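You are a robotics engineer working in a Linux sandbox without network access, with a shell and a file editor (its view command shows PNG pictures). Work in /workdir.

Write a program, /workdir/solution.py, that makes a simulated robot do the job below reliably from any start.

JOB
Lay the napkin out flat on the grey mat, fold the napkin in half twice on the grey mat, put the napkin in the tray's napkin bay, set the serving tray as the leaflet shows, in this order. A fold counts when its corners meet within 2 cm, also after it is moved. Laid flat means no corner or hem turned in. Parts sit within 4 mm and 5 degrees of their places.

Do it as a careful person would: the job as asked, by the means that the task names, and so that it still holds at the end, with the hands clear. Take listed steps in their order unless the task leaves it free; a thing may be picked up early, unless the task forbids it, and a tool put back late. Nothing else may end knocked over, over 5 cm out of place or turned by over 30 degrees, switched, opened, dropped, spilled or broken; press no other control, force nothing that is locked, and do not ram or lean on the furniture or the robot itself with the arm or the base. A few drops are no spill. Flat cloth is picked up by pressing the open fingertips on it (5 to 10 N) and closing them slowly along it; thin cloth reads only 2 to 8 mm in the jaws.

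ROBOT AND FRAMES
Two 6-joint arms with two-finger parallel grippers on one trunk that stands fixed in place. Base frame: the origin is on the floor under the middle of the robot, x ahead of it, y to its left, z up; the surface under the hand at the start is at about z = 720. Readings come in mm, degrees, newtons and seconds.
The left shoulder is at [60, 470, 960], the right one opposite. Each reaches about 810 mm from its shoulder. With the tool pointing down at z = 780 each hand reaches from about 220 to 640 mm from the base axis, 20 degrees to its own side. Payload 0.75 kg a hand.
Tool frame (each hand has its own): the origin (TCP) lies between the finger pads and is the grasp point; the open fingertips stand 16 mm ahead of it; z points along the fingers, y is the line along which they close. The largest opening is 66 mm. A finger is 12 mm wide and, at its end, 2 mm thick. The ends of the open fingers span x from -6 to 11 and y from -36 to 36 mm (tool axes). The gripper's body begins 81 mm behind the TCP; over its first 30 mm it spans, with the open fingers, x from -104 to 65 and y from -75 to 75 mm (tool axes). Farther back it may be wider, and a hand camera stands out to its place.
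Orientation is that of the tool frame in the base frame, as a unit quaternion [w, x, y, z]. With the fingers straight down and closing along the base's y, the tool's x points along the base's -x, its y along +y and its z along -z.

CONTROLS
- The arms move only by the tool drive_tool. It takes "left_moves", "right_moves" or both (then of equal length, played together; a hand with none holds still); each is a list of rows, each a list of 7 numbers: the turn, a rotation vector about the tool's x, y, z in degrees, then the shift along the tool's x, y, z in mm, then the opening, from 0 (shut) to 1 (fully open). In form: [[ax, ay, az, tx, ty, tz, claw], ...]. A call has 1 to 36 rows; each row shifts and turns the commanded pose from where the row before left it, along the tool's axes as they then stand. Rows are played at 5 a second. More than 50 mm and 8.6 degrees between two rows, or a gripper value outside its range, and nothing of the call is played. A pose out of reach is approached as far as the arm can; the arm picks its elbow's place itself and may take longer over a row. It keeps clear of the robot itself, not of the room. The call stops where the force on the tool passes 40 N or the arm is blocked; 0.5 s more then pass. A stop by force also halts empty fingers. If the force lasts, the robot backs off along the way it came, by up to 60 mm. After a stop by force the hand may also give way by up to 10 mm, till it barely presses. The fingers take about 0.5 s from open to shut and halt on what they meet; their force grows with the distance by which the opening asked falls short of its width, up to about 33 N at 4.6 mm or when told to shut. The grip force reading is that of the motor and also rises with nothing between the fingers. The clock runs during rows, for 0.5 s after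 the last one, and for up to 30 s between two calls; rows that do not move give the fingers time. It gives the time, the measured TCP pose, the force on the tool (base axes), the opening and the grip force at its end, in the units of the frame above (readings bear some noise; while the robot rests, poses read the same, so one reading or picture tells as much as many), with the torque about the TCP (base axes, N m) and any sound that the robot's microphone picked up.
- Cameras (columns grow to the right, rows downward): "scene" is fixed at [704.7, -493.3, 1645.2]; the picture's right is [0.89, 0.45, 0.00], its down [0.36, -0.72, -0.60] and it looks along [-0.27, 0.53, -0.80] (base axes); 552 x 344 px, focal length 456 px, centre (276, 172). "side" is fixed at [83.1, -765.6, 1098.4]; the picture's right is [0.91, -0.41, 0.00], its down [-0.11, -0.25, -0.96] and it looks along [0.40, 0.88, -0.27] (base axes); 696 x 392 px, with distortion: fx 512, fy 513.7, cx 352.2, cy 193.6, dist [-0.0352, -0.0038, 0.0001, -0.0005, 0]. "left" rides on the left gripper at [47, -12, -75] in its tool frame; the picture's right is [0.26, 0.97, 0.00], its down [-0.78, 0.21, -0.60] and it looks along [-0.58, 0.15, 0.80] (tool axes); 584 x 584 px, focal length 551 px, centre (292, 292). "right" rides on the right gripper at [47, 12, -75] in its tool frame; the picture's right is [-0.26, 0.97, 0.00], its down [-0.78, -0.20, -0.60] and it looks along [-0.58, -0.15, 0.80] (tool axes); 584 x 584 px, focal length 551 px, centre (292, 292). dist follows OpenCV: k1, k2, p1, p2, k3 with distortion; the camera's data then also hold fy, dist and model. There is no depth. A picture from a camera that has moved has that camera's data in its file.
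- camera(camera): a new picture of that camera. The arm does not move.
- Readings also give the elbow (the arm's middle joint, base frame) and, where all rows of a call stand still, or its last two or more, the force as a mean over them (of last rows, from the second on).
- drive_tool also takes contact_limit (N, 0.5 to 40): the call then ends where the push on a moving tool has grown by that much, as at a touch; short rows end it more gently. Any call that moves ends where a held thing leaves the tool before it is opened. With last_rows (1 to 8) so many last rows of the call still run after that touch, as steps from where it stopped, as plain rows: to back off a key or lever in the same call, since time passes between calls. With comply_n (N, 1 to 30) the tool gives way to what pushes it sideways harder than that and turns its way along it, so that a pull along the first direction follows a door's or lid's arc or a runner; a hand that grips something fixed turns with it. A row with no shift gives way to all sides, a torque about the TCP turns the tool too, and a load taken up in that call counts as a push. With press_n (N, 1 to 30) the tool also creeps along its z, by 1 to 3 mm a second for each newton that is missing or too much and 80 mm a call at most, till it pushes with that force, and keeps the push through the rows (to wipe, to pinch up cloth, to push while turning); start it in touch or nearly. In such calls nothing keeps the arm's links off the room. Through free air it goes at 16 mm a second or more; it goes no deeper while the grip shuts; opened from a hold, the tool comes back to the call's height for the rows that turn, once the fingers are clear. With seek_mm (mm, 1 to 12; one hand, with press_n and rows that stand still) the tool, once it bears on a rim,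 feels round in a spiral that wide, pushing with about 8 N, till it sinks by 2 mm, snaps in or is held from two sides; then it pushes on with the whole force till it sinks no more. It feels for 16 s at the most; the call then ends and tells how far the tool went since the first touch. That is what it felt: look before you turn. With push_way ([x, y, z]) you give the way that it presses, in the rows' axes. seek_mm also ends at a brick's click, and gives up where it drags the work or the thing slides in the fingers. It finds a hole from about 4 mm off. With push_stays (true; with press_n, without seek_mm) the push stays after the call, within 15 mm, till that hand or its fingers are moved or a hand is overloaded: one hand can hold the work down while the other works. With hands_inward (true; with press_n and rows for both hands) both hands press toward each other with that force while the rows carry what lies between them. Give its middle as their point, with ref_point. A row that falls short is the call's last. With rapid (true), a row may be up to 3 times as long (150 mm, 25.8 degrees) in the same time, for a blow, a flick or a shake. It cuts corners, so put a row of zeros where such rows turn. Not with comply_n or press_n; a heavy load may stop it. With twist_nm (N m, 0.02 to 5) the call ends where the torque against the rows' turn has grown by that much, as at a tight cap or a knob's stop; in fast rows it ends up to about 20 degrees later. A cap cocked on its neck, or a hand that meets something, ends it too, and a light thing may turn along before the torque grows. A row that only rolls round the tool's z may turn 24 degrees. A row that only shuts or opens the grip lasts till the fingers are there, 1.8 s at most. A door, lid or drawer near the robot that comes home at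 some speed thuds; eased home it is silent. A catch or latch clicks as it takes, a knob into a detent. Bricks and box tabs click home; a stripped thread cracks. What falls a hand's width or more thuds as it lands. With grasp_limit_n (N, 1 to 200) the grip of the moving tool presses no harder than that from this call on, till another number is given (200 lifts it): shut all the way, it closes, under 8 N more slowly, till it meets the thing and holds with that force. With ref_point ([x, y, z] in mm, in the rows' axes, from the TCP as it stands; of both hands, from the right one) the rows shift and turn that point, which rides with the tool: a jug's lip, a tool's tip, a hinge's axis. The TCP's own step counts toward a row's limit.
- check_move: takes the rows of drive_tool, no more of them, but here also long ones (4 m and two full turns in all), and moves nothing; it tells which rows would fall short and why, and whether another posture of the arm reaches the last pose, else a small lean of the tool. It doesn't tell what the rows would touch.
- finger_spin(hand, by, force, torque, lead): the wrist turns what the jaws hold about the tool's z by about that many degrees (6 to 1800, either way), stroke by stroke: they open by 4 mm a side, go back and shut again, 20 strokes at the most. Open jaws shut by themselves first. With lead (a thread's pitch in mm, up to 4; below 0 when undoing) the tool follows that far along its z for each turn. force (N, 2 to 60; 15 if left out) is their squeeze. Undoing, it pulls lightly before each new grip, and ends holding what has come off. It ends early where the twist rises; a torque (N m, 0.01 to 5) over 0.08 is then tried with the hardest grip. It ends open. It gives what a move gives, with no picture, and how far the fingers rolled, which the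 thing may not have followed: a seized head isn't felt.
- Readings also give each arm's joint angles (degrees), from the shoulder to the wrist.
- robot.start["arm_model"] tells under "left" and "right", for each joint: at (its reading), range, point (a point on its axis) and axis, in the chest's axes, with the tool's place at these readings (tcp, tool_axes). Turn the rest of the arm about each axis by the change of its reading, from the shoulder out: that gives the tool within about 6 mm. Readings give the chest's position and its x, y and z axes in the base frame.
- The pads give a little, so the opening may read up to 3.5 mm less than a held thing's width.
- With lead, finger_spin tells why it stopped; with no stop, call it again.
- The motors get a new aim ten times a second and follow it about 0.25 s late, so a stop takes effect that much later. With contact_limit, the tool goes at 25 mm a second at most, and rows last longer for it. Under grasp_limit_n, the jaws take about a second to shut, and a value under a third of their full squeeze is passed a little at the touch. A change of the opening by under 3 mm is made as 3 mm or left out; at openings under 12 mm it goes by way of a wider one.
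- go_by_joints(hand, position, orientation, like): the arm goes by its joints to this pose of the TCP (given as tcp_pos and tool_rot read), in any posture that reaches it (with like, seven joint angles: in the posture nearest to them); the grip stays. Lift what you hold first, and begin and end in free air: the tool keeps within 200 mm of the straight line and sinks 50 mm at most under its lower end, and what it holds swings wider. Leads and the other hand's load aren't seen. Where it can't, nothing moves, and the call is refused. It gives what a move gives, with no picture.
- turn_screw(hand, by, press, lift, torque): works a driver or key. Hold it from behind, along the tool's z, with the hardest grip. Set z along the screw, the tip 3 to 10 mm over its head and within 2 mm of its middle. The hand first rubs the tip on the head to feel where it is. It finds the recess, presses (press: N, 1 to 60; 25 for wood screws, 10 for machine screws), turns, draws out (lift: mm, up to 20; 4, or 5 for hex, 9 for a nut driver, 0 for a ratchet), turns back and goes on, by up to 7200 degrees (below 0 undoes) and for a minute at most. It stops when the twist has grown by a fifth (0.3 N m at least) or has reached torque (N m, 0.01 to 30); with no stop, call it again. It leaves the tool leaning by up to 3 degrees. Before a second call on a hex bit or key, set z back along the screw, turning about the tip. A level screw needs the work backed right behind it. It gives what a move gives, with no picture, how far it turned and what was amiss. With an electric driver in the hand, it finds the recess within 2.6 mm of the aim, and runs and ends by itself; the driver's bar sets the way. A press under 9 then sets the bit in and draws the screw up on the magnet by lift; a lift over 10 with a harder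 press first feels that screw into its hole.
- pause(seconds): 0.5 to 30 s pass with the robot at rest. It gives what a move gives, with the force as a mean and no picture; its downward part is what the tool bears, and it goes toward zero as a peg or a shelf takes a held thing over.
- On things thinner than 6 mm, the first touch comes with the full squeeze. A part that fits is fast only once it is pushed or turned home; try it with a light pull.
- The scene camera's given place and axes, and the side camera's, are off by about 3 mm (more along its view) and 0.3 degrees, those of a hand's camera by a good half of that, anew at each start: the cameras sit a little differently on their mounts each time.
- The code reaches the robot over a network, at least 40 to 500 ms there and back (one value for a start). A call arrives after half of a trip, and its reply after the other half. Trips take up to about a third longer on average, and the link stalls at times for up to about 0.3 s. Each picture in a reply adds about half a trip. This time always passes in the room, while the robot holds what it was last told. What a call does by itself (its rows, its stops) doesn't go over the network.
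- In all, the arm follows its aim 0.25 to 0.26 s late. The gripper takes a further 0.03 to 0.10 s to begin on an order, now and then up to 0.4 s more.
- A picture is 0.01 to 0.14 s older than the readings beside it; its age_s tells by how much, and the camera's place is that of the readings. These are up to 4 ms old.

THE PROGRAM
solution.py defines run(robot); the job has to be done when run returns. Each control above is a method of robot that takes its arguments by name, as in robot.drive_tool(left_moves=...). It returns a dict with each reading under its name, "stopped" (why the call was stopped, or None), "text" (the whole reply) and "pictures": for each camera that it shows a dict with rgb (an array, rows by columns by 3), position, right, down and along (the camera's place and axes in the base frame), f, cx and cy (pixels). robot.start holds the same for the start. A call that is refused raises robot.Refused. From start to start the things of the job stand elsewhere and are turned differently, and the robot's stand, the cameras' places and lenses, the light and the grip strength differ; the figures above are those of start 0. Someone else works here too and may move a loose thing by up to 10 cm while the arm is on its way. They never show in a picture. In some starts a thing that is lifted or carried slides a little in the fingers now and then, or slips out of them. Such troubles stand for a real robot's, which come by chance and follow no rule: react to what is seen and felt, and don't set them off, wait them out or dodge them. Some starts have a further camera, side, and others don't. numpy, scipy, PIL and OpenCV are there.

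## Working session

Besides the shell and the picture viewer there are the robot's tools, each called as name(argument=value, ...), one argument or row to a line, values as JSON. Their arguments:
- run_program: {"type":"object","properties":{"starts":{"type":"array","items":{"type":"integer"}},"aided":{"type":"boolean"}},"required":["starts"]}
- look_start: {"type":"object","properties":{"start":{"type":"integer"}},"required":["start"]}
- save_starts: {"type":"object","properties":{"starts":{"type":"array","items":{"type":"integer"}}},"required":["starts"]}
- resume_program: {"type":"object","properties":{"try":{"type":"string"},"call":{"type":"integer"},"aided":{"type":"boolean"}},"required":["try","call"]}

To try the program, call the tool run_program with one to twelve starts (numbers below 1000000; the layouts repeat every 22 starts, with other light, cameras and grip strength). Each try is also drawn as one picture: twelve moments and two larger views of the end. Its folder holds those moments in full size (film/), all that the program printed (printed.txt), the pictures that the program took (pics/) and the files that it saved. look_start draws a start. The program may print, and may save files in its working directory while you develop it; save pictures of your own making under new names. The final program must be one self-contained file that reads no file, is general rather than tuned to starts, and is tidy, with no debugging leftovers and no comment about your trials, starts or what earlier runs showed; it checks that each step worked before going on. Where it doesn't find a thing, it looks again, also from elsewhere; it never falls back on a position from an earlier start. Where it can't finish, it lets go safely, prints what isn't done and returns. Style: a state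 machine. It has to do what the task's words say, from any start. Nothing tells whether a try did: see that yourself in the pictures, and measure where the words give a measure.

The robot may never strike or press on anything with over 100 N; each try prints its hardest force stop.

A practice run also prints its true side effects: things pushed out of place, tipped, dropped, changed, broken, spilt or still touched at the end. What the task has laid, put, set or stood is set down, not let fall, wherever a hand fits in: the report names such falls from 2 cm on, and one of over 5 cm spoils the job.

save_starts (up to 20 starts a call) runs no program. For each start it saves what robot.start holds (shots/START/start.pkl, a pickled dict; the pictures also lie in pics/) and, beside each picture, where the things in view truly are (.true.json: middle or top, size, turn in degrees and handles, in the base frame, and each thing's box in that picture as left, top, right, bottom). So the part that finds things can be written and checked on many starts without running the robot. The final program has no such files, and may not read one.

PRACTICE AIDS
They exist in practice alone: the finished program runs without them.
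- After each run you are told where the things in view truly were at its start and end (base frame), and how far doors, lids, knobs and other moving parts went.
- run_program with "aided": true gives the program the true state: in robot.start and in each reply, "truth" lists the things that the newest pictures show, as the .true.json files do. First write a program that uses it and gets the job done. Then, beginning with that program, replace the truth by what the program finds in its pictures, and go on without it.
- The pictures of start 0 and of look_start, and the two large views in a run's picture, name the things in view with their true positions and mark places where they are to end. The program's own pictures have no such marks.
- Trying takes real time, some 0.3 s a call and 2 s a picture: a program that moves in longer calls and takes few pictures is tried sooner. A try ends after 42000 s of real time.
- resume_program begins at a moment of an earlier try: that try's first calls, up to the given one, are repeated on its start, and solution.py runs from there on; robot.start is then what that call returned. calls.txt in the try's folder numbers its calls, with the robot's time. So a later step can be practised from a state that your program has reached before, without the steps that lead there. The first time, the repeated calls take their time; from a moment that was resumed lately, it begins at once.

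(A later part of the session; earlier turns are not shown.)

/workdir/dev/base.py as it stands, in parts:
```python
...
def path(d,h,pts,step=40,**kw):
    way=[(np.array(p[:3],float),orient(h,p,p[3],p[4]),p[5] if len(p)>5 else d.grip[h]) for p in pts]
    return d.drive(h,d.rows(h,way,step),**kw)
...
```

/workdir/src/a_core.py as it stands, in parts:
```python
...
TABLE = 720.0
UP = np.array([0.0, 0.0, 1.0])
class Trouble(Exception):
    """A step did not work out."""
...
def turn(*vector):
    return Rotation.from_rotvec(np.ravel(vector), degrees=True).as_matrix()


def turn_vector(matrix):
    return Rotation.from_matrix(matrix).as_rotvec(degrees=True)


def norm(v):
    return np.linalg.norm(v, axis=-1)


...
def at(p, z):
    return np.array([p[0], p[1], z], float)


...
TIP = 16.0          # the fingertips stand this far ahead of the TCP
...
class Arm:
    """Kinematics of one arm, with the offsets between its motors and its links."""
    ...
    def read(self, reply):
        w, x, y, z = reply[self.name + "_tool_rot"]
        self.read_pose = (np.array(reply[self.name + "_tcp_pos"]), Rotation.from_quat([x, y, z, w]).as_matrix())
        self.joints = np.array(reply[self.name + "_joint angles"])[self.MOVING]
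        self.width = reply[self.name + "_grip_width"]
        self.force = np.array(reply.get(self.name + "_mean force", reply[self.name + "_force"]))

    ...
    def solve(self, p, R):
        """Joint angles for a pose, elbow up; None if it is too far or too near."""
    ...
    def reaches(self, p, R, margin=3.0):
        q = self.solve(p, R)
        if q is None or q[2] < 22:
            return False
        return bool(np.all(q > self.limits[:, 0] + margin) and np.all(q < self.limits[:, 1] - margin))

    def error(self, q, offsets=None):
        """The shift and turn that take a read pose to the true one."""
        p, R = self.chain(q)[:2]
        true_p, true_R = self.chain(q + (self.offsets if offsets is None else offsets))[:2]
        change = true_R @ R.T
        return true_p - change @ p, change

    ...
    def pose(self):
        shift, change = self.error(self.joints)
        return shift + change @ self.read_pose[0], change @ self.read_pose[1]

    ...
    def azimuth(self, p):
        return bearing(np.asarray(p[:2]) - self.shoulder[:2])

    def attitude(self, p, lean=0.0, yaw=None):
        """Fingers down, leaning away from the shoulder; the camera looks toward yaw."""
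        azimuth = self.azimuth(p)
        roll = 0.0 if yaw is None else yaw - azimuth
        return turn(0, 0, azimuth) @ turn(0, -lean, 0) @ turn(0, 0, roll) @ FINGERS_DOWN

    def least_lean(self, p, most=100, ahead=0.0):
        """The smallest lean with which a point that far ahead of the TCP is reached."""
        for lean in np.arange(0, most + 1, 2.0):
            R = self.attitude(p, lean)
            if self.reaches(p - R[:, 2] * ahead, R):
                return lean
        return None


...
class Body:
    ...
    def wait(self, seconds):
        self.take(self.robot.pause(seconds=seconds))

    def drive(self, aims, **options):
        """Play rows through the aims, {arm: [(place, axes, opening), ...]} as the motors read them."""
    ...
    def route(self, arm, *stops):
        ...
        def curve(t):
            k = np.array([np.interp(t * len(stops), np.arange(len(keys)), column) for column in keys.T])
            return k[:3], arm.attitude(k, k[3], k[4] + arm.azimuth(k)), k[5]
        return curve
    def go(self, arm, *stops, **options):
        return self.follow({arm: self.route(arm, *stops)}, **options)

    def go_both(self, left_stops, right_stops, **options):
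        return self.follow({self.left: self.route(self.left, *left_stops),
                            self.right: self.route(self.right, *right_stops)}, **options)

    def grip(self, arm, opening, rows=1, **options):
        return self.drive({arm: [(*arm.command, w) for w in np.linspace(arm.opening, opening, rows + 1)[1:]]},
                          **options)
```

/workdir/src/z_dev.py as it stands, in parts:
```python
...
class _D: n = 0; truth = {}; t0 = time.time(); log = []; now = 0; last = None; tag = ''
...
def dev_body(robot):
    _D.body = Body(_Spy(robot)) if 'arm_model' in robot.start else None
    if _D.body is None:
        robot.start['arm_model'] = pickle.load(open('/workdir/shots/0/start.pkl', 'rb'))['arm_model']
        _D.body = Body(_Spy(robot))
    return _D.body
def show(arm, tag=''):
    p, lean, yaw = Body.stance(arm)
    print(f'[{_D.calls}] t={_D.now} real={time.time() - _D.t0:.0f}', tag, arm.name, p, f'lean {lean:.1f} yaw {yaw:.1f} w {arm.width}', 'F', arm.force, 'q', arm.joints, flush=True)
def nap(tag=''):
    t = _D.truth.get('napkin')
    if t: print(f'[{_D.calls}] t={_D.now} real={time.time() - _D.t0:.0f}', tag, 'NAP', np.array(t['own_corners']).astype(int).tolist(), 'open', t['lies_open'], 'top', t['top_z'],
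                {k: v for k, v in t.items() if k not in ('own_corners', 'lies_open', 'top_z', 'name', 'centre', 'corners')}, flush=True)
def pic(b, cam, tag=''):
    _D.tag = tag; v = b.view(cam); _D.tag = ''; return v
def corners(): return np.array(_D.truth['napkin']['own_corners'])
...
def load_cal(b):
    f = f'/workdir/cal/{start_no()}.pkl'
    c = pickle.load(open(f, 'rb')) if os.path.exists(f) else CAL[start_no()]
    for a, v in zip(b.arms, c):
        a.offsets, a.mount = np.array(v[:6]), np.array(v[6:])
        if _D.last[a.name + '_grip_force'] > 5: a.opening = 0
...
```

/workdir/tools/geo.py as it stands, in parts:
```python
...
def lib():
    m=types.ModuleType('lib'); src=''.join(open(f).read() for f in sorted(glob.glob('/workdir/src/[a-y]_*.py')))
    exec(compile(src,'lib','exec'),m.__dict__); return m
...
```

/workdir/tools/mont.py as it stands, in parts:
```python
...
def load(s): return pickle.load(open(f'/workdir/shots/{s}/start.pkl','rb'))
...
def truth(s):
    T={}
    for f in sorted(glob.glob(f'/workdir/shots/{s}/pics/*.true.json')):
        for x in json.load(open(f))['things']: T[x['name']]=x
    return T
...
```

```bash
cd /workdir; cat src/b_calib.py; cat src/z_dev.py; cat mk.sh; cat dev/c1.py; cat dev/e7.py; cat tools/mv.py
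```

```text
# ------------------------------------------------------------- calibration

def features(view):
    sift = cv2.SIFT_create(nfeatures=1200, contrastThreshold=0.012, enable_precise_upscale=True)
    points, words = sift.detectAndCompute(cv2.cvtColor(view.rgb, cv2.COLOR_RGB2GRAY), view.free())
    if len(points) < 12:
        return np.zeros((0, 3)), np.zeros((0, 128))
    return view.own_rays([p.pt for p in points]), np.sqrt(words / words.sum(1, keepdims=True))


def common_rays(a, b, seen_a, seen_b):
    """Rays of two views to the same spots, in each camera's own axes; None if there are few."""
    if min(len(seen_a[0]), len(seen_b[0])) < 12:
        return None
    likeness = seen_a[1] @ seen_b[1].T
    best = np.argsort(-likeness, 1)[:, :2]
    index = np.arange(len(likeness))
    gaps = np.sqrt(np.maximum(2 - 2 * likeness[index[:, None], best], 0))
    rays_a, rays_b = seen_a[0], seen_b[0][best[:, 0]]
    across = unit(np.cross(rays_a @ a.axes.T, rays_b @ b.axes.T))
    good = ((gaps[:, 0] < 0.78 * gaps[:, 1]) & (likeness.argmax(0)[best[:, 0]] == index)
            & (np.abs(across @ (a.eye - b.eye)) < 60))
    rays_a, rays_b = rays_a[good], rays_b[good]
    if len(rays_a) < 12:
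        return None
    _, kept = cv2.findEssentialMat(rays_a[:, :2] / rays_a[:, 2:], rays_b[:, :2] / rays_b[:, 2:], np.eye(3),
                                   cv2.RANSAC, 0.999, 1.2 / a.focal[0])
    if kept is None or kept.sum() < 12:
        return None
    kept = np.flatnonzero(kept)
    kept = kept[np.linspace(0, len(kept) - 1, min(len(kept), 60)).astype(int)]
    return rays_a[kept], rays_b[kept]


def calibrate(arms, views):
    """Fit the joint offsets and camera mounts so that rays to the same spots meet.

    Returns the median miss in pixels and, for each arm, the number of rays it was fitted to.
    """
    seen = [features(view) for view in views]
    pairs = [(i, j, common_rays(views[i], views[j], seen[i], seen[j])) for i in range(len(views)) for j in range(i)]
    pairs = [(i, j, *rays) for i, j, rays in pairs if rays]
    if not pairs:
        return np.inf, [0, 0]
    first, second = (np.concatenate([[pair[k]] * len(pair[2]) for pair in pairs]) for k in (0, 1))
    rays_a, rays_b = (np.concatenate([pair[k] for pair in pairs]) for k in (2, 3))
    spread = np.tile([0.4, 0.4, 0.4, 3, 3, 3, 0.2, 0.2, 0.2, 1.5, 1.5, 2.5], len(arms))

    def misses(x):
        x = dict(zip(arms, x.reshape(-1, 2, 6)))
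        eyes, axes = map(np.array, zip(*[view.located(*x[view.arm]) for view in views]))
        a, b = np.einsum("nij,nj->ni", axes[first], rays_a), np.einsum("nij,nj->ni", axes[second], rays_b)
        base = unit(eyes[first] - eyes[second])
        across = np.cross(base, a)
        return views[0].focal[0] * (across * b).sum(1) / np.hypot(norm(across), norm(np.cross(base, b)))

    x = np.zeros(len(spread))
    for scale in (8.0, 2.0, 0.6, 0.6):
        weights = 1 / np.sqrt(1 + (misses(x) / scale) ** 2) if x.any() else 1.0
        x = least_squares(lambda v: np.concatenate([misses(v) * weights / scale, 2 * v / spread]), x,
                          loss="soft_l1", max_nfev=12).x
    for arm, (offsets, mount) in zip(arms, x.reshape(-1, 2, 6)):
        arm.offsets, arm.mount = offsets, mount
    for view in views:
        view.locate()
    good = np.abs(misses(x)) < 1
    owner = np.array([arms.index(view.arm) for view in views])
    return np.median(np.abs(misses(x))), [int((good & ((owner[first] == k) | (owner[second] == k))).sum())
                                          for k in range(len(arms))]


# ==== development only ====
import pickle, time
np.set_printoptions(suppress=True, precision=1, linewidth=200)
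class _D: n = 0; truth = {}; t0 = time.time(); log = []; now = 0; last = None; tag = ''
class _Spy:
    def __init__(s, robot):
        s._r = robot; s.start = robot.start; s.Refused = robot.Refused; _D.last = robot.start; _D.t0 = time.time(); _D.calls = 0
        for t in robot.start.get('truth', []): _D.truth[t['name']] = t
    def __getattr__(s, name):
        f = getattr(s._r, name)
        def call(**kw):
            r = f(**kw); _D.calls += 1
            for t in r.get('truth') or []: _D.truth[t['name']] = t
            if 'time' in r: _D.now = r['time']; _D.last = r
            if r.get('stopped'): print('   STOP', name, r['stopped'], flush=True)
            if name == 'camera':
                p = dict(r['pictures'][kw['camera']])
                p.update(cam=kw['camera'], tag=_D.tag, truth=r.get('truth'), calls=_D.calls, cal={a.name: (a.offsets, a.mount) for a in _D.body.arms},
                         read={k: v for k, v in _D.last.items() if k not in ('pictures', 'text', 'truth', 'arm_model')})
                pickle.dump(p, open(f'p{_D.n:03d}.pkl', 'wb')); _D.n += 1
            return r
        return call
def dev_body(robot):
    _D.body = Body(_Spy(robot)) if 'arm_model' in robot.start else None
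    if _D.body is None:
        robot.start['arm_model'] = pickle.load(open('/workdir/shots/0/start.pkl', 'rb'))['arm_model']
        _D.body = Body(_Spy(robot))
    return _D.body
def show(arm, tag=''):
    p, lean, yaw = Body.stance(arm)
    print(f'[{_D.calls}] t={_D.now} real={time.time() - _D.t0:.0f}', tag, arm.name, p, f'lean {lean:.1f} yaw {yaw:.1f} w {arm.width}', 'F', arm.force, 'q', arm.joints, flush=True)
def nap(tag=''):
    t = _D.truth.get('napkin')
    if t: print(f'[{_D.calls}] t={_D.now} real={time.time() - _D.t0:.0f}', tag, 'NAP', np.array(t['own_corners']).astype(int).tolist(), 'open', t['lies_open'], 'top', t['top_z'],
                {k: v for k, v in t.items() if k not in ('own_corners', 'lies_open', 'top_z', 'name', 'centre', 'corners')}, flush=True)
def pic(b, cam, tag=''):
    _D.tag = tag; v = b.view(cam); _D.tag = ''; return v
def corners(): return np.array(_D.truth['napkin']['own_corners'])
CAL = {0: ([0.49, -0.24, 0.06, 0.15, -0.57, -0.59, -0.03, -0.08, -0.04, -0.34, 0.55, -3.87], [0.43, -0.07, -0.17, -2.81, 2.13, 2.0, 0.18, 0.01, 0.01, -0.1, 1.25, 0.32]),
       3: ([-0.14, -0.22, 0.55, 0.44, -0.07, -0.29, 0.11, -0.24, -0.07, -0.92, -1.06, -0.46], [-0.04, 0.12, -0.04, 0.07, 0.72, -4.19, 0.18, 0.02, 0.02, -0.54, -0.83, 2.7]),
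       10: ([-0.21, 0.22, -0.36, 0.44, 0.45, -1.82, -0.11, -0.05, -0.02, -1.07, 0.14, -0.43], [-0.94, -0.19, 0.43, 2.69, -0.52, -1.23, -0.19, 0.07, 0.06, -1.13, -0.41, -3.04])}
import os
def start_no(): return int(os.getcwd().split('start')[-1].split('_')[0])
def load_cal(b):
    f = f'/workdir/cal/{start_no()}.pkl'
    c = pickle.load(open(f, 'rb')) if os.path.exists(f) else CAL[start_no()]
    for a, v in zip(b.arms, c):
        a.offsets, a.mount = np.array(v[:6]), np.array(v[6:])
        if _D.last[a.name + '_grip_force'] > 5: a.opening = 0
def save_cal(b):
    os.makedirs('/workdir/cal', exist_ok=True)
    pickle.dump([np.r_[a.offsets, a.mount] for a in b.arms], open(f'/workdir/cal/{start_no()}.pkl', 'wb'))
cd /workdir; cat src/[a-y]_*.py src/z_dev.py dev/$1.py > solution.py; python3 -m py_compile solution.py
def run(robot):
    b=dev_body(robot); L,R=b.arms
    print([ (a.chain(a.joints)[0]-a.place, a.solve(*a.pose)-a.joints) for a in b.arms])
    V=[]; log=[]
    plan=[(((300,330,1080),-10,-30),((230,-280,1050),-5,10)),
          (((250,170,1060),0,10),((330,-330,1020),-15,60)),
          (((430,330,980),-15,-95),((260,-170,940),5,-20)),
          (((330,110,940),15,-40),((470,-330,960),0,110)),
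          (((300,400,1000),0,-30),((300,-40,1030),5,20)),
          (((300,400,1000),0,-30),((380,-60,930),25,70)),
          (((400,30,960),20,0),((300,-400,1000),0,30)),
          (((480,120,1000),10,-130),((380,-330,900),15,40)),
          ]
    last=(None,None)
    for l,r in plan:
        b.go_both([l],[r],speed=240); 
        for a,s,o in zip(b.arms,(l,r),last):
            log.append((a.name,a.solve(*a.command),a.joints))
            if s!=o: V.append(pic(b,a))
        last=(l,r)
    t=time.time();print(calibrate(b.arms,V),time.time()-t)
    for a in b.arms: print(a.offsets.round(2).tolist(),a.mount.round(2).tolist())
    pickle.dump(log,open('log.pkl','wb'))
    pic(b,'scene')
def run(robot):
    b=dev_body(robot); L,R=b.arms; load_cal(b)
    b.go_both([((380,130,1190),25,100)],[((290,-40,860),80,None)],speed=150); b.wait(1.5); show(L); show(R)
    pic(b,R); nap()
    c=corners()[1]; az=R.azimuth(c)
    p=c+[0,0,14]+heading(az)*8
    b.go(R,(p-heading(az)*70,80,az,44)); pic(b,R); nap(); 
    c=corners()[1]; p=c+[0,0,16]+heading(az)*8
    b.go(R,(p,80,az,44),speed=80); pic(b,R); b.grip(R,0,2); show(R); nap()
    b.go_both([((480,400,1120),40,None)],[((480,85,1120),75,None)],speed=120); b.wait(1); pic(b,'side'); pic(b,'scene'); nap(); show(L); show(R)
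import sys;sys.path.insert(0,'/workdir/tools')
from geo import *
import mont as M_
S=lib()
d=sys.argv[1]
P=pics(d); idx=eval(sys.argv[2]) if len(sys.argv)>2 else range(len(P))
cols=int(sys.argv[3]) if len(sys.argv)>3 else 4
sc=float(sys.argv[4]) if len(sys.argv)>4 else 0.6
mont([lab(marked(S,P[i]),f"{i} {P[i]['tag']}") for i in idx if i<len(P)],cols,'/workdir/view/m.png',sc)
```

View /workdir/start0/pics/000_scene.png

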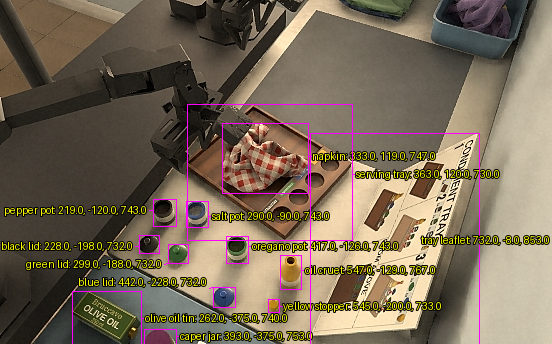

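```bash
cd /workdir; cat tools/mont.py tools/geo.py; python3 - <<'E'
import sys;sys.path.insert(0,'tools')
from mont import *
for s in range(22):
    t=truth(s)
    t=t if isinstance(t,dict) else {x['name']:x for x in t}
    print(s,[ (k,[round(v) for v in t[k].get('centre',t[k].get('middle',[]))]) for k in t if 'mat' in k or 'tray' in k])
print(t.keys()); print(t['napkin'])
E
```

```text
import pickle,numpy as np,cv2,sys
def load(s): return pickle.load(open(f'/workdir/shots/{s}/start.pkl','rb'))
def mont(ims,cols,path,scale=1):
    h=max(i.shape[0] for i in ims);w=max(i.shape[1] for i in ims)
    rows=(len(ims)+cols-1)//cols
    M=np.zeros((rows*h,cols*w,3),np.uint8)
    for k,i in enumerate(ims):
        M[k//cols*h:k//cols*h+i.shape[0],k%cols*w:k%cols*w+i.shape[1]]=i
    if scale!=1: M=cv2.resize(M,None,fx=scale,fy=scale,interpolation=cv2.INTER_AREA if scale<1 else cv2.INTER_CUBIC)
    cv2.imwrite(path,M[...,::-1])
def lab(i,t):
    i=i.copy();cv2.putText(i,str(t),(5,20),0,0.7,(255,255,0),2);return i
import json,glob
def truth(s):
    T={}
    for f in sorted(glob.glob(f'/workdir/shots/{s}/pics/*.true.json')):
        for x in json.load(open(f))['things']: T[x['name']]=x
    return T
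def rundir(n):
    n=str(n).split(':');return sorted(glob.glob(f'/workdir/runs/{int(n[0]):03d}_start'+(n[1] if len(n)>1 else '*')))[0]
def pics(n): return [pickle.load(open(f,'rb')) for f in sorted(glob.glob(rundir(n)+'/p[0-9]*.pkl'))]
import sys;sys.path.insert(0,'/workdir/tools')
from mont import *
from scipy.spatial.transform import Rotation as Rot
from scipy.optimize import least_squares
np.set_printoptions(suppress=True,precision=2,linewidth=200)
def camR(p):
    R=np.array([p['right'],p['down'],p['along']]).T
    u,_,vt=np.linalg.svd(R); return u@vt
def proj(p,X,R=None,C=None):
    R=camR(p) if R is None else R; C=p['position'] if C is None else C
    c=(np.atleast_2d(X)-C)@R
    x=c[:,:2]/c[:,2:]
    if 'dist' in p:
        k=p['dist'];r2=(x**2).sum(1,keepdims=True);x=x*(1+k[0]*r2+k[1]*r2**2)
    return x*[p['f'],p.get('fy',p['f'])]+[p['cx'],p['cy']]
def circ(c,r,n=40):
    a=np.linspace(0,2*np.pi,n);return np.c_[c[0]+r*np.cos(a),c[1]+r*np.sin(a),np.full(n,c[2])]
def trayT(t):
    a=np.radians(t['yaw']+90);R=np.array([[np.cos(a),-np.sin(a),0],[np.sin(a),np.cos(a),0],[0,0,1]])
    return lambda X:np.atleast_2d(X)@R.T+[t['centre'][0],t['centre'][1],0]
def draw(im,p,X,col=(0,255,255),R=None,C=None,s=1):
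    R_=camR(p) if R is None else R; C_=p['position'] if C is None else C
    if (((X-C_)@R_)[:,2]<10).any(): return
    u=proj(p,X,R,C)
    cv2.polylines(im,[np.round((u*s-0.5)*16).astype(np.int32)],False,col,1,cv2.LINE_AA,4)
def overlay(p,T,R=None,C=None):
    im=p['rgb'].copy();f=trayT(T['serving tray'])
    rect=np.array([[-165,-135,740],[165,-135,740],[165,135,740],[-165,135,740],[-165,-135,740.]])
    for i in range(4): draw(im,p,f(np.linspace(rect[i],rect[i+1],2)),R=R,C=C)
    for k,r,z in [('salt pot',22,766),('oregano pot',22,766),('pepper pot',22,766),('oil cruet',11,815),('blue lid',22,728),('green lid',22,728),('black lid',22,728),('yellow stopper',11.5,744)]:
        draw(im,p,circ([*T[k]['centre'][:2],z],r),R=R,C=C)
    return im
def ortho(p,x0,x1,y0,y1,z,res=1.0,f=None,R=None,C=None):
    xs=np.arange(x1,x0,-res);ys=np.arange(y1,y0,-res)
    X=np.stack([*np.meshgrid(xs,ys,indexing='ij'),np.full((len(xs),len(ys)),float(z))],-1).reshape(-1,3)
    if f: X=f(X)
    u=(proj(p,X,R,C)-0.5).reshape(len(xs),len(ys),2).astype(np.float32)
    return cv2.remap(p['rgb'],u[...,0],u[...,1],cv2.INTER_CUBIC)
def grid(im,x1,y1,res,step=50):
    im=im.copy()
    for x in np.arange(np.floor(x1/step)*step,x1-im.shape[0]*res,-step):
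        r=int((x1-x)/res);cv2.line(im,(0,r),(12,r),(0,255,255),1);cv2.putText(im,str(int(x)),(14,r+4),0,0.4,(0,255,255),1)
    for y in np.arange(np.floor(y1/step)*step,y1-im.shape[1]*res,-step):
        r=int((y1-y)/res);cv2.line(im,(r,0),(r,12),(0,255,255),1);cv2.putText(im,str(int(y)),(r-10,24),0,0.4,(0,255,255),1)
    return im
import types
def lib():
    m=types.ModuleType('lib'); src=''.join(open(f).read() for f in sorted(glob.glob('/workdir/src/[a-y]_*.py')))
    exec(compile(src,'lib','exec'),m.__dict__); return m
_model=load(0)['arm_model']
def mkview(S,p):
    arm=None
    if p['cam'] in('left','right'):
        st=dict(p['read']);st['arm_model']=_model
        arm=S.Arm(p['cam'],st)
        if 'cal' in p: arm.offsets,arm.mount=p['cal'][p['cam']]
    return S.View(p['cam'],p,arm)
def tr(p,name):
    for t in p['truth'] or []:
        if t['name']==name: return t
def marked(S,p):
    v=mkview(S,p);im=p['rgb'].copy();n=tr(p,'napkin')
    if n:
        for k,u in enumerate(v.project(np.array(n['own_corners']))):
            if abs(u).max()<3000:
                cv2.circle(im,tuple(int(x) for x in u),6,(0,255,255),1);cv2.putText(im,str(k),(int(u[0])+7,int(u[1])),0,0.5,(0,255,255),1)
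    return im
0 [('grey mat', []), ('serving tray', [363, 120, 730]), ('tray leaflet', [732, -8, 853])]
1 [('grey mat', []), ('serving tray', [437, -3, 730])]
2 [('grey mat', []), ("tray's napkin bay", []), ('serving tray', [405, 19, 730])]
3 [('grey mat', []), ("tray's napkin bay", []), ('serving tray', [489, -79, 730])]
4 [('grey mat', []), ("tray's napkin bay", []), ('serving tray', [456, -64, 730])]
5 [('grey mat', []), ("tray's napkin bay", []), ('serving tray', [442, 171, 730])]
6 [('grey mat', []), ("tray's napkin bay", []), ('serving tray', [385, -20, 730])]
7 [('grey mat', []), ('serving tray', [412, 0, 730])]
8 [('grey mat', []), ("tray's napkin bay", []), ('serving tray', [441, 173, 730])]
9 [('grey mat', []), ('serving tray', [480, 34, 730])]
10 [('grey mat', []), ("tray's napkin bay", []), ('serving tray', [423, 203, 730])]
11 [('grey mat', []), ('serving tray', [483, 54, 730])]
12 [('grey mat', []), ('serving tray', [500, -50, 730])]
13 [('grey mat', []), ('serving tray', [484, 20, 730])]
14 [('grey mat', []), ('serving tray', [444, 77, 730])]
15 [('grey mat', []), ('serving tray', [493, 75, 730])]
16 [('grey mat', []), ('serving tray', [416, 41, 730])]
17 [('grey mat', []), ("tray's napkin bay", []), ('serving tray', [383, 30, 730]), ('tray leaflet', [730, -124, 853])]
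18 [('grey mat', []), ('serving tray', [379, 175, 730]), ('tray leaflet', [704, -18, 853])]
19 [('grey mat', []), ("tray's napkin bay", []), ('serving tray', [450, 149, 730])]
20 [('grey mat', []), ('serving tray', [433, -13, 730])]
21 [('grey mat', []), ("tray's napkin bay", []), ('serving tray', [439, 90, 730])]
dict_keys(['napkin', 'grey mat', "tray's napkin bay", 'serving tray', 'oil cruet', 'yellow stopper', 'salt pot', 'blue lid', 'oregano pot', 'green lid', 'pepper pot', 'black lid', 'olive oil tin', 'caper jar', 'sea salt box'])
{'name': 'napkin', 'centre': [411.0, 82.0, 747.0], 'corners': [[357.0, 8.0, 727.0], [465.0, -4.0, 734.0], [496.0, 182.0, 727.0], [316.0, 176.0, 727.0]], 'top_z': 803.0, 'own_corners': [[316.0, 176.0, 727.0], [357.0, 8.0, 727.0], [405.0, 71.0, 797.0], [496.0, 182.0, 727.0]], 'lies_open': 0.21, 'box': [250, 185, 353, 239]}
```

```bash
cd /workdir; cat >> src/a_core.py <<'E'

    def shift(self, arm, by, rows=1, **options):
        """Move the command by a true shift, leaving the joints' lag as it is."""
        p, R = arm.command
        by = arm.error(arm.joints)[1].T @ np.asarray(by, float)
        return self.drive({arm: [(p + by * (k + 1) / rows, R, arm.opening) for k in range(rows)]}, **options)

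    def settle(self, arm, p, R=None, within=1.5, tries=3):
        """Work off what the soft joints lag behind a pose."""
        for _ in range(tries):
            here, axes = arm.pose
            twist = np.zeros(3) if R is None else turn_vector(R @ axes.T)
            if norm(p - here) < within and norm(twist) < within / 2:
                break
            step = (p - here) * min(1.0, 20 / max(norm(p - here), 1e-6))
            if self.drive({arm: [(arm.command[0] + step, turn(np.clip(twist, -3, 3)) @ arm.command[1], arm.opening)]}):
                break
E
cat > dev/lib1.py <<'E'
def take_tip(b,arm,tag,lean=78,up=22):
    c=corners(); k=int(np.argmin(c[:,2])); az=arm.azimuth(c[k]); z=arm.attitude(c[k],lean)[:,2]
    p=c[k]+[0,0,up]
    b.go(arm,(p-z*130,lean,az,66)); pic(b,arm,tag+' far'); 
    c=corners(); p=c[k]+[0,0,up]
    b.go(arm,(p-z*40,lean,az,66),speed=150); b.settle(arm,p-z*40,tries=1); pic(b,arm,tag+' near'); nap()
    c=corners(); p=c[k]+[0,0,up]
    b.shift(arm,p+z*4-arm.place,3); pic(b,arm,tag+' at'); b.grip(arm,0,2); show(arm,tag); nap()
    return k
def pinch(b,arm,p,yaw,opening=50,force=6,lean=0,rows=8,level=TABLE,tag=''):
    R=arm.attitude(p,lean,yaw); tip=at(p,level)-R[:,2]*TIP
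    b.go(arm,(tip+UP*45,lean,yaw,opening)); 
    if tag: pic(b,arm,tag+' above')
    b.go(arm,(tip+UP*10,lean,yaw,opening),speed=100); b.settle(arm,tip+UP*8,R,tries=1); show(arm,'hover')
    way=[float(v) for v in R.T@-UP]
    b.grip(arm,opening,5,press_n=force,push_way=way); show(arm,'pressed')
    b.grip(arm,0,rows,press_n=force,push_way=way); show(arm,'pinched')
E
cat > dev/e8.py <<'E'
def run(robot):
    b=dev_body(robot); L,R=b.arms; load_cal(b)
    pic(b,'scene'); nap(); t=_D.truth['napkin']; print(_D.truth['grey mat'],_D.truth['serving tray'])
    p=np.array([*(corners()[2][:2]*0.5+0.5*np.array(t['centre'][:2])),772.])
    lean=L.least_lean(p)+4; z=L.attitude(p,lean)[:,2]
    b.go_both([(p-z*110,lean,L.azimuth(p),66)],[((260,-260,980),50,60)]); pic(b,L,'heap')
    b.go(L,(p,lean,L.azimuth(p)),speed=120); b.grip(L,0,2); show(L,'heap')
    b.go(L,(p+UP*200,lean,None),((380,150,1290),50,-45),speed=200); b.wait(1.5); pic(b,'scene','hang0'); nap(); show(L)
    low=corners()[:,2].min()
    b.go(L,((380,150,min(1340,1290+890-low)),50,-45)); b.wait(0.5); pic(b,'scene','hang0')
    take_tip(b,R,'A')
    b.go_both([((370,200,1200),45,-60),((350,170,1020),35,-70)],[((350,20,1100),60,60),((330,-100,1250),55,60)],speed=200)
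    pic(b,'scene','swap'); b.grip(L,66,1)
    b.go_both([((300,280,1000),50,-60)],[((330,-100,1320),55,60)],speed=150); b.wait(1.5); pic(b,'scene','hangA'); nap()
    take_tip(b,L,'C')
    b.go_both([((350,150,1000),45,-80),((430,470,1020),0,-110)],[((330,-60,1200),50,70),((270,90,1020),45,70)],speed=200); b.wait(1)
    pic(b,'scene','stretch'); nap(); show(L); show(R)
    try: pic(b,'side','stretch')
    except Exception as e: print(e)
E
cat > mk.sh <<'E'
cd /workdir; F=""; for n in "$@"; do F="$F dev/$n.py"; done; cat src/[a-y]_*.py src/z_dev.py $F > solution.py; python3 -m py_compile solution.py
E
sh mk.sh lib1 e8; python3 - <<'E'
import sys;sys.path.insert(0,'/workdir/tools')
from geo import *
S=lib(); st=load(0)
L,R=S.Arm('left',st),S.Arm('right',st)
print(L.limits)
def ok(a,p,lean,yaw=None):
    p=np.array(p,float);Rr=a.attitude(p,lean,yaw);print(a.name,p,lean,yaw,a.reaches(p,Rr),a.solve(p,Rr))
ok(L,(380,150,1340),50,-45);ok(R,(380,150,910),78);ok(L,(370,200,1200),45,-60);ok(L,(350,170,1020),35,-70);ok(R,(350,20,1100),60,60);ok(R,(330,-100,1320),55,60)
ok(L,(330,-100,910),78);ok(L,(430,470,1020),0,-110);ok(R,(270,90,1020),45,70);ok(R,(260,-260,980),50,60);ok(L,(300,280,1000),50,-60)
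print(truth(3)['grey mat'],truth(0)['grey mat'],truth(10)['grey mat'])
E
```

```text
[[-175.  175.]
 [-104.   70.]
 [   2.  178.]
 [-175.  175.]
 [-105.  126.]
 [-175.  175.]]
left [ 380.  150. 1340.] 50 -45 True [44.98  6.14 37.62 -0.   86.24 -0.02]
right [380. 150. 910.] 78 None True [ 62.71  46.02  79.32   0.   -23.34  -0.  ]
left [ 370.  200. 1200.] 45 -60 True [ 41.03 -15.18  90.47  -0.    59.71 -18.97]
left [ 350.  170. 1020.] 35 -70 True [ 45.95  -8.73 114.56  -0.    39.18 -24.05]
right [ 350.   20. 1100.] 60 60 True [59.39  7.84 91.56  0.   20.6  -0.61]
right [ 330. -100. 1320.] 55 60 True [53.9  -2.08 56.92 -0.   70.16 -6.1 ]
left [ 330. -100.  910.] 78 None True [ 64.65  36.22  99.56  -0.   -33.78   0.  ]
left [ 430.  470. 1020.] 0 -110 True [  -0.03    2.36   94.77   -0.     82.86 -110.03]
right [ 270.   90. 1020.] 45 70 True [69.45 20.77 80.34  0.   33.89 -0.55]
right [ 260. -260.  980.] 50 60 True [ 46.42 -37.58 152.37   0.    15.21 -13.58]
left [ 300.  280. 1000.] 50 -60 True [ 38.34 -35.69 147.22  -0.    18.47 -21.66]
{'name': 'grey mat', 'top': [568.0, 320.0, 720.0], 'size': [560.0, 540.0], 'yaw': -90.0} {'name': 'grey mat', 'top': [468.0, 520.0, 720.0], 'size': [560.0, 540.0], 'yaw': -90.0} {'name': 'grey mat', 'top': [518.0, 570.0, 720.0], 'size': [560.0, 540.0], 'yaw': -90.0}
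```

```bash
cd /workdir; tail -5 solution.py; ls runs; grep -c "def settle" src/a_core.py
```

```text
    take_tip(b,L,'C')
    b.go_both([((350,150,1000),45,-80),((430,470,1020),0,-110)],[((330,-60,1200),50,70),((270,90,1020),45,70)],speed=200); b.wait(1)
    pic(b,'scene','stretch'); nap(); show(L); show(R)
    try: pic(b,'side','stretch')
    except Exception as e: print(e)
003_start0
004_start0
005_start0
006_start0
007_start0
008_start0
009_start0
010_start0
010_start10
010_start3
011_start0
012_start0
1
```

run_program(
  starts=[3],
  aided=true,
)

```text
start 3: the program crashed; ended at 7 s after 5 calls; force stops 0; side effects: table napkin is still touched; picture: runs/013_start3/film.png
truly, at the start (base frame, mm): napkin middle [459.0, -83.0, 747.0], its own corners [[380.0, 24.0, 727.0], [396.0, -148.0, 727.0], [452.0, -93.0, 797.0], [559.0, 3.0, 727.0]], 21% lying open; grey mat top [568.0, 320.0, 720.0], turned -90.0 degrees; tray's napkin bay top [449.0, -75.0, 726.0], turned -96.0 degrees; serving tray middle [489.0, -79.0, 730.0], turned -96.0 degrees; oil cruet middle [654.0, -321.0, 767.0], turned 137.0 degrees; yellow stopper middle [579.0, -370.0, 733.0], turned 22.0 degrees; salt pot middle [600.0, -454.0, 743.0], turned -26.0 degrees; blue lid middle [311.0, -444.0, 732.0], turned -86.0 degrees; oregano pot middle [478.0, -413.0, 743.0], turned -38.0 degrees; green lid middle [394.0, -305.0, 732.0], turned 136.0 degrees; pepper pot middle [315.0, -332.0, 743.0], turned -85.0 degrees; black lid middle [547.0, -304.0, 732.0], turned 19.0 degrees; olive oil tin middle [362.0, -575.0, 740.0], turned 0.0 degrees; caper jar middle [493.0, -575.0, 753.0], turned -90.0 degrees; sea salt box middle [583.0, -570.0, 740.0], turned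 -86.0 degrees
truly, at the end (base frame, mm): napkin middle [461.0, -84.0, 745.0], its own corners [[382.0, 26.0, 730.0], [396.0, -148.0, 727.0], [467.0, -88.0, 754.0], [533.0, 12.0, 727.0]], 23% lying open; grey mat top [568.0, 320.0, 720.0], turned -90.0 degrees; tray's napkin bay top [449.0, -75.0, 726.0], turned -96.0 degrees; serving tray middle [489.0, -79.0, 730.0], turned -96.0 degrees; oil cruet middle [654.0, -321.0, 767.0], turned 137.0 degrees; yellow stopper middle [579.0, -370.0, 733.0], turned 22.0 degrees; salt pot middle [600.0, -454.0, 743.0], turned -26.0 degrees; blue lid middle [311.0, -444.0, 732.0], turned -86.0 degrees; oregano pot middle [478.0, -413.0, 743.0], turned -38.0 degrees; green lid middle [394.0, -305.0, 732.0], turned 136.0 degrees; pepper pot middle [315.0, -332.0, 743.0], turned -85.0 degrees; black lid middle [547.0, -304.0, 732.0], turned 19.0 degrees; tray leaflet middle [823.0, -222.0, 853.0], turned -87.0 degrees; olive oil tin middle [362.0, -575.0, 740.0], turned 0.0 degrees
[1] t=0 real=1  NAP [[380, 24, 727], [396, -148, 727], [452, -93, 797], [559, 3, 727]] open 0.21 top 803.0 {}
{'name': 'grey mat', 'top': [568.0, 320.0, 720.0], 'size': [560.0, 540.0], 'yaw': -90.0} {'name': 'serving tray', 'centre': [489.0, -79.0, 730.0], 'size': [270.0, 330.0, 20.0], 'yaw': -96.0, 'tilt': 0, 'foot_top_z': [720.0, 740.0]}
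[5] t=7.2 real=20 heap left [454.7 -89.1 774.8] lean 31.9 yaw -54.9 w 2.9 F [-6.5  9.2  2.5] q [54.9 63.7 44.7 -0.5 39.6  0.1]
Traceback (most recent call last):
  File "solution.py", line 496, in run
    b.go(L,(p+UP*200,lean,None),((380,150,1290),50,-45),speed=200); b.wait(1.5); pic(b,'scene','hang0'); nap(); show(L)
    ~~~~^^^^^^^^^^^^^^^^^^^^^^^^^^^^^^^^^^^^^^^^^^^^^^^^^^^^^^^^^^
  File "solution.py", line 321, in go
    return self.follow({arm: self.route(arm, *stops)}, **options)
           ~~~~~~~~~~~^^^^^^^^^^^^^^^^^^^^^^^^^^^^^^^^^^^^^^^^^^^
  File "solution.py", line 275, in follow
    poses = [arm.to_motors(*curve(t)[:2]) for t in fine]
             ~~~~~~~~~~~~~^^^^^^^^^^^^^^^
  File "solution.py", line 144, in to_motors
    raise Trouble(f"the {self.name} hand cannot reach {np.round(p)}")
<run_path>.Trouble: the left hand cannot reach [456. -88. 972.]
```

```bash
cd /workdir; python3 - <<'E'
s=open('src/a_core.py').read()
s=s.replace('''    def least_lean(self, p, most=100, ahead=0.0):''','''    def nearest_attitude(self, p, lean, yaw):
        """The attitude, with its lean changed as little as the arm's reach demands."""
        for change in sorted(range(-60, 61), key=abs):
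            R = self.attitude(p, lean + change, yaw)
            if self.reaches(p, R, 1.0):
                return R
        raise Trouble(f"the {self.name} hand cannot reach {np.round(p)}")

    def least_lean(self, p, most=100, ahead=0.0):''')
s=s.replace("return k[:3], arm.attitude(k, k[3], k[4] + arm.azimuth(k)), k[5]","return k[:3], arm.nearest_attitude(k[:3], k[3], k[4] + arm.azimuth(k)), k[5]")
open('src/a_core.py','w').write(s)
E
sh mk.sh lib1 e8
```

```text
(no output)
```

run_program(
  starts=[3],
  aided=true,
)

```text
start 3: the program ran to its end; ended at 52 s after 37 calls; force stops 0; side effects: table napkin is still touched; picture: runs/014_start3/film.png
truly, at the start (base frame, mm): napkin middle [459.0, -83.0, 747.0], its own corners [[380.0, 24.0, 727.0], [396.0, -148.0, 727.0], [452.0, -93.0, 797.0], [559.0, 3.0, 727.0]], 21% lying open; grey mat top [568.0, 320.0, 720.0], turned -90.0 degrees; tray's napkin bay top [449.0, -75.0, 726.0], turned -96.0 degrees; serving tray middle [489.0, -79.0, 730.0], turned -96.0 degrees; oil cruet middle [654.0, -321.0, 767.0], turned 137.0 degrees; yellow stopper middle [579.0, -370.0, 733.0], turned 22.0 degrees; salt pot middle [600.0, -454.0, 743.0], turned -26.0 degrees; blue lid middle [311.0, -444.0, 732.0], turned -86.0 degrees; oregano pot middle [478.0, -413.0, 743.0], turned -38.0 degrees; green lid middle [394.0, -305.0, 732.0], turned 136.0 degrees; pepper pot middle [315.0, -332.0, 743.0], turned -85.0 degrees; black lid middle [547.0, -304.0, 732.0], turned 19.0 degrees; olive oil tin middle [362.0, -575.0, 740.0], turned 0.0 degrees; caper jar middle [493.0, -575.0, 753.0], turned -90.0 degrees; sea salt box middle [583.0, -570.0, 740.0], turned -86.0 degrees
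truly, at the end (base frame, mm): napkin middle [349.0, 275.0, 912.0], its own corners [[338.0, 289.0, 756.0], [273.0, 84.0, 1001.0], [327.0, 255.0, 748.0], [435.0, 482.0, 1025.0]], 27% lying open; grey mat top [568.0, 320.0, 720.0], turned -90.0 degrees; tray's napkin bay top [449.0, -75.0, 726.0], turned -96.0 degrees; serving tray middle [489.0, -79.0, 730.0], turned -96.0 degrees; oil cruet middle [654.0, -321.0, 767.0], turned 137.0 degrees; yellow stopper middle [579.0, -370.0, 733.0], turned 22.0 degrees; salt pot middle [600.0, -454.0, 743.0], turned -26.0 degrees; blue lid middle [311.0, -444.0, 732.0], turned -86.0 degrees; oregano pot middle [478.0, -413.0, 743.0], turned -38.0 degrees; green lid middle [394.0, -305.0, 732.0], turned 136.0 degrees; pepper pot middle [315.0, -332.0, 743.0], turned -85.0 degrees; black lid middle [547.0, -304.0, 732.0], turned 19.0 degrees; folded t-shirt middle [471.0, 749.0, 751.0], turned -89.0 degrees; folded t-shirt middle [468.0, 753.0, 730.0], turned -91.0 degrees
[1] t=0 real=1  NAP [[380, 24, 727], [396, -148, 727], [452, -93, 797], [559, 3, 727]] open 0.21 top 803.0 {}
{'name': 'grey mat', 'top': [568.0, 320.0, 720.0], 'size': [560.0, 540.0], 'yaw': -90.0} {'name': 'serving tray', 'centre': [489.0, -79.0, 730.0], 'size': [270.0, 330.0, 20.0], 'yaw': -96.0, 'tilt': 0, 'foot_top_z': [720.0, 740.0]}
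[5] t=7.2 real=21 heap left [454.7 -89.1 774.8] lean 31.9 yaw -54.9 w 2.9 F [-6.5  9.2  2.5] q [54.9 63.7 44.7 -0.5 39.6  0.1]
[8] t=13.7 real=75  NAP [[344, 244, 1172], [354, 88, 1061], [456, 142, 1124], [417, 180, 1134]] open 0.12 top 1307.0 {}
[8] t=13.7 real=75  left [ 381.6  148.2 1284.1] lean 49.2 yaw -45.2 w 2.9 F [ 1.4 -1.6 -2.5] q [45.1 -2.4 61.5 -0.2 71.6 -0.1]
[16] t=23.1 real=166  NAP [[341, 248, 1004], [353, 91, 893], [455, 146, 956], [416, 183, 966]] open 0.12 top 1139.0 {}
[19] t=27.0 real=191 A right [354.9  96.4 913.7] lean 77.2 yaw 63.1 w 1.8 F [-3.1 -5.5  2.3] q [ 62.6  36.5  97.1   0.5 -31.5   3.1]
[19] t=27.0 real=191  NAP [[341, 248, 1004], [361, 101, 901], [452, 144, 955], [418, 184, 967]] open 0.12 top 1139.0 {}
[25] t=36.6 real=215  NAP [[326, -182, 1005], [332, -103, 1303], [338, -178, 1012], [360, -47, 833]] open 0.13 top 1329.0 {}
[30] t=42.4 real=226  NAP [[325, -182, 1006], [332, -103, 1303], [337, -178, 1013], [366, -46, 834]] open 0.13 top 1330.0 {}
[33] t=45.8 real=232 C left [369.7 -50.2 854.4] lean 77.9 yaw -59.9 w 1.1 F [-2.9  5.8  2.8] q [ 59.4  41.6 104.3  -0.3 -43.9  -0.5]
[33] t=45.8 real=232  NAP [[315, -182, 1006], [332, -103, 1303], [328, -179, 1014], [371, -45, 835]] open 0.13 top 1330.0 {}
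[36] t=51.6 real=242  NAP [[339, 288, 756], [273, 84, 1001], [328, 254, 748], [435, 482, 1025]] open 0.27 top 1036.0 {}
[36] t=51.6 real=242  left [ 426.9  468.4 1017.5] lean 0.1 yaw -109.8 w 1.1 F [-5.9 -0.3 -2.7] q [  -0.2    2.1   95.4    0.6   82.1 -110. ]
[36] t=51.6 real=242  right [ 271.1   87.3 1014.6] lean 44.1 yaw 70.2 w 1.8 F [-2.8 -8.1 -1.3] q [69.6 20.9 80.7 -1.5 33.6  4.6]
```

```bash
cd /workdir; python3 tools/mv.py 14 "range(14)" 4 0.75; cat runs/014_start3/calls.txt | cut -c1-100 | tail -8
```

```text
30 42.7 s camera
31 44.0 s drive_tool
32 44.2 s camera
33 45.8 s drive_tool
34 49.9 s drive_tool
35 51.6 s pause
36 51.8 s camera
37 52.1 s camera
```

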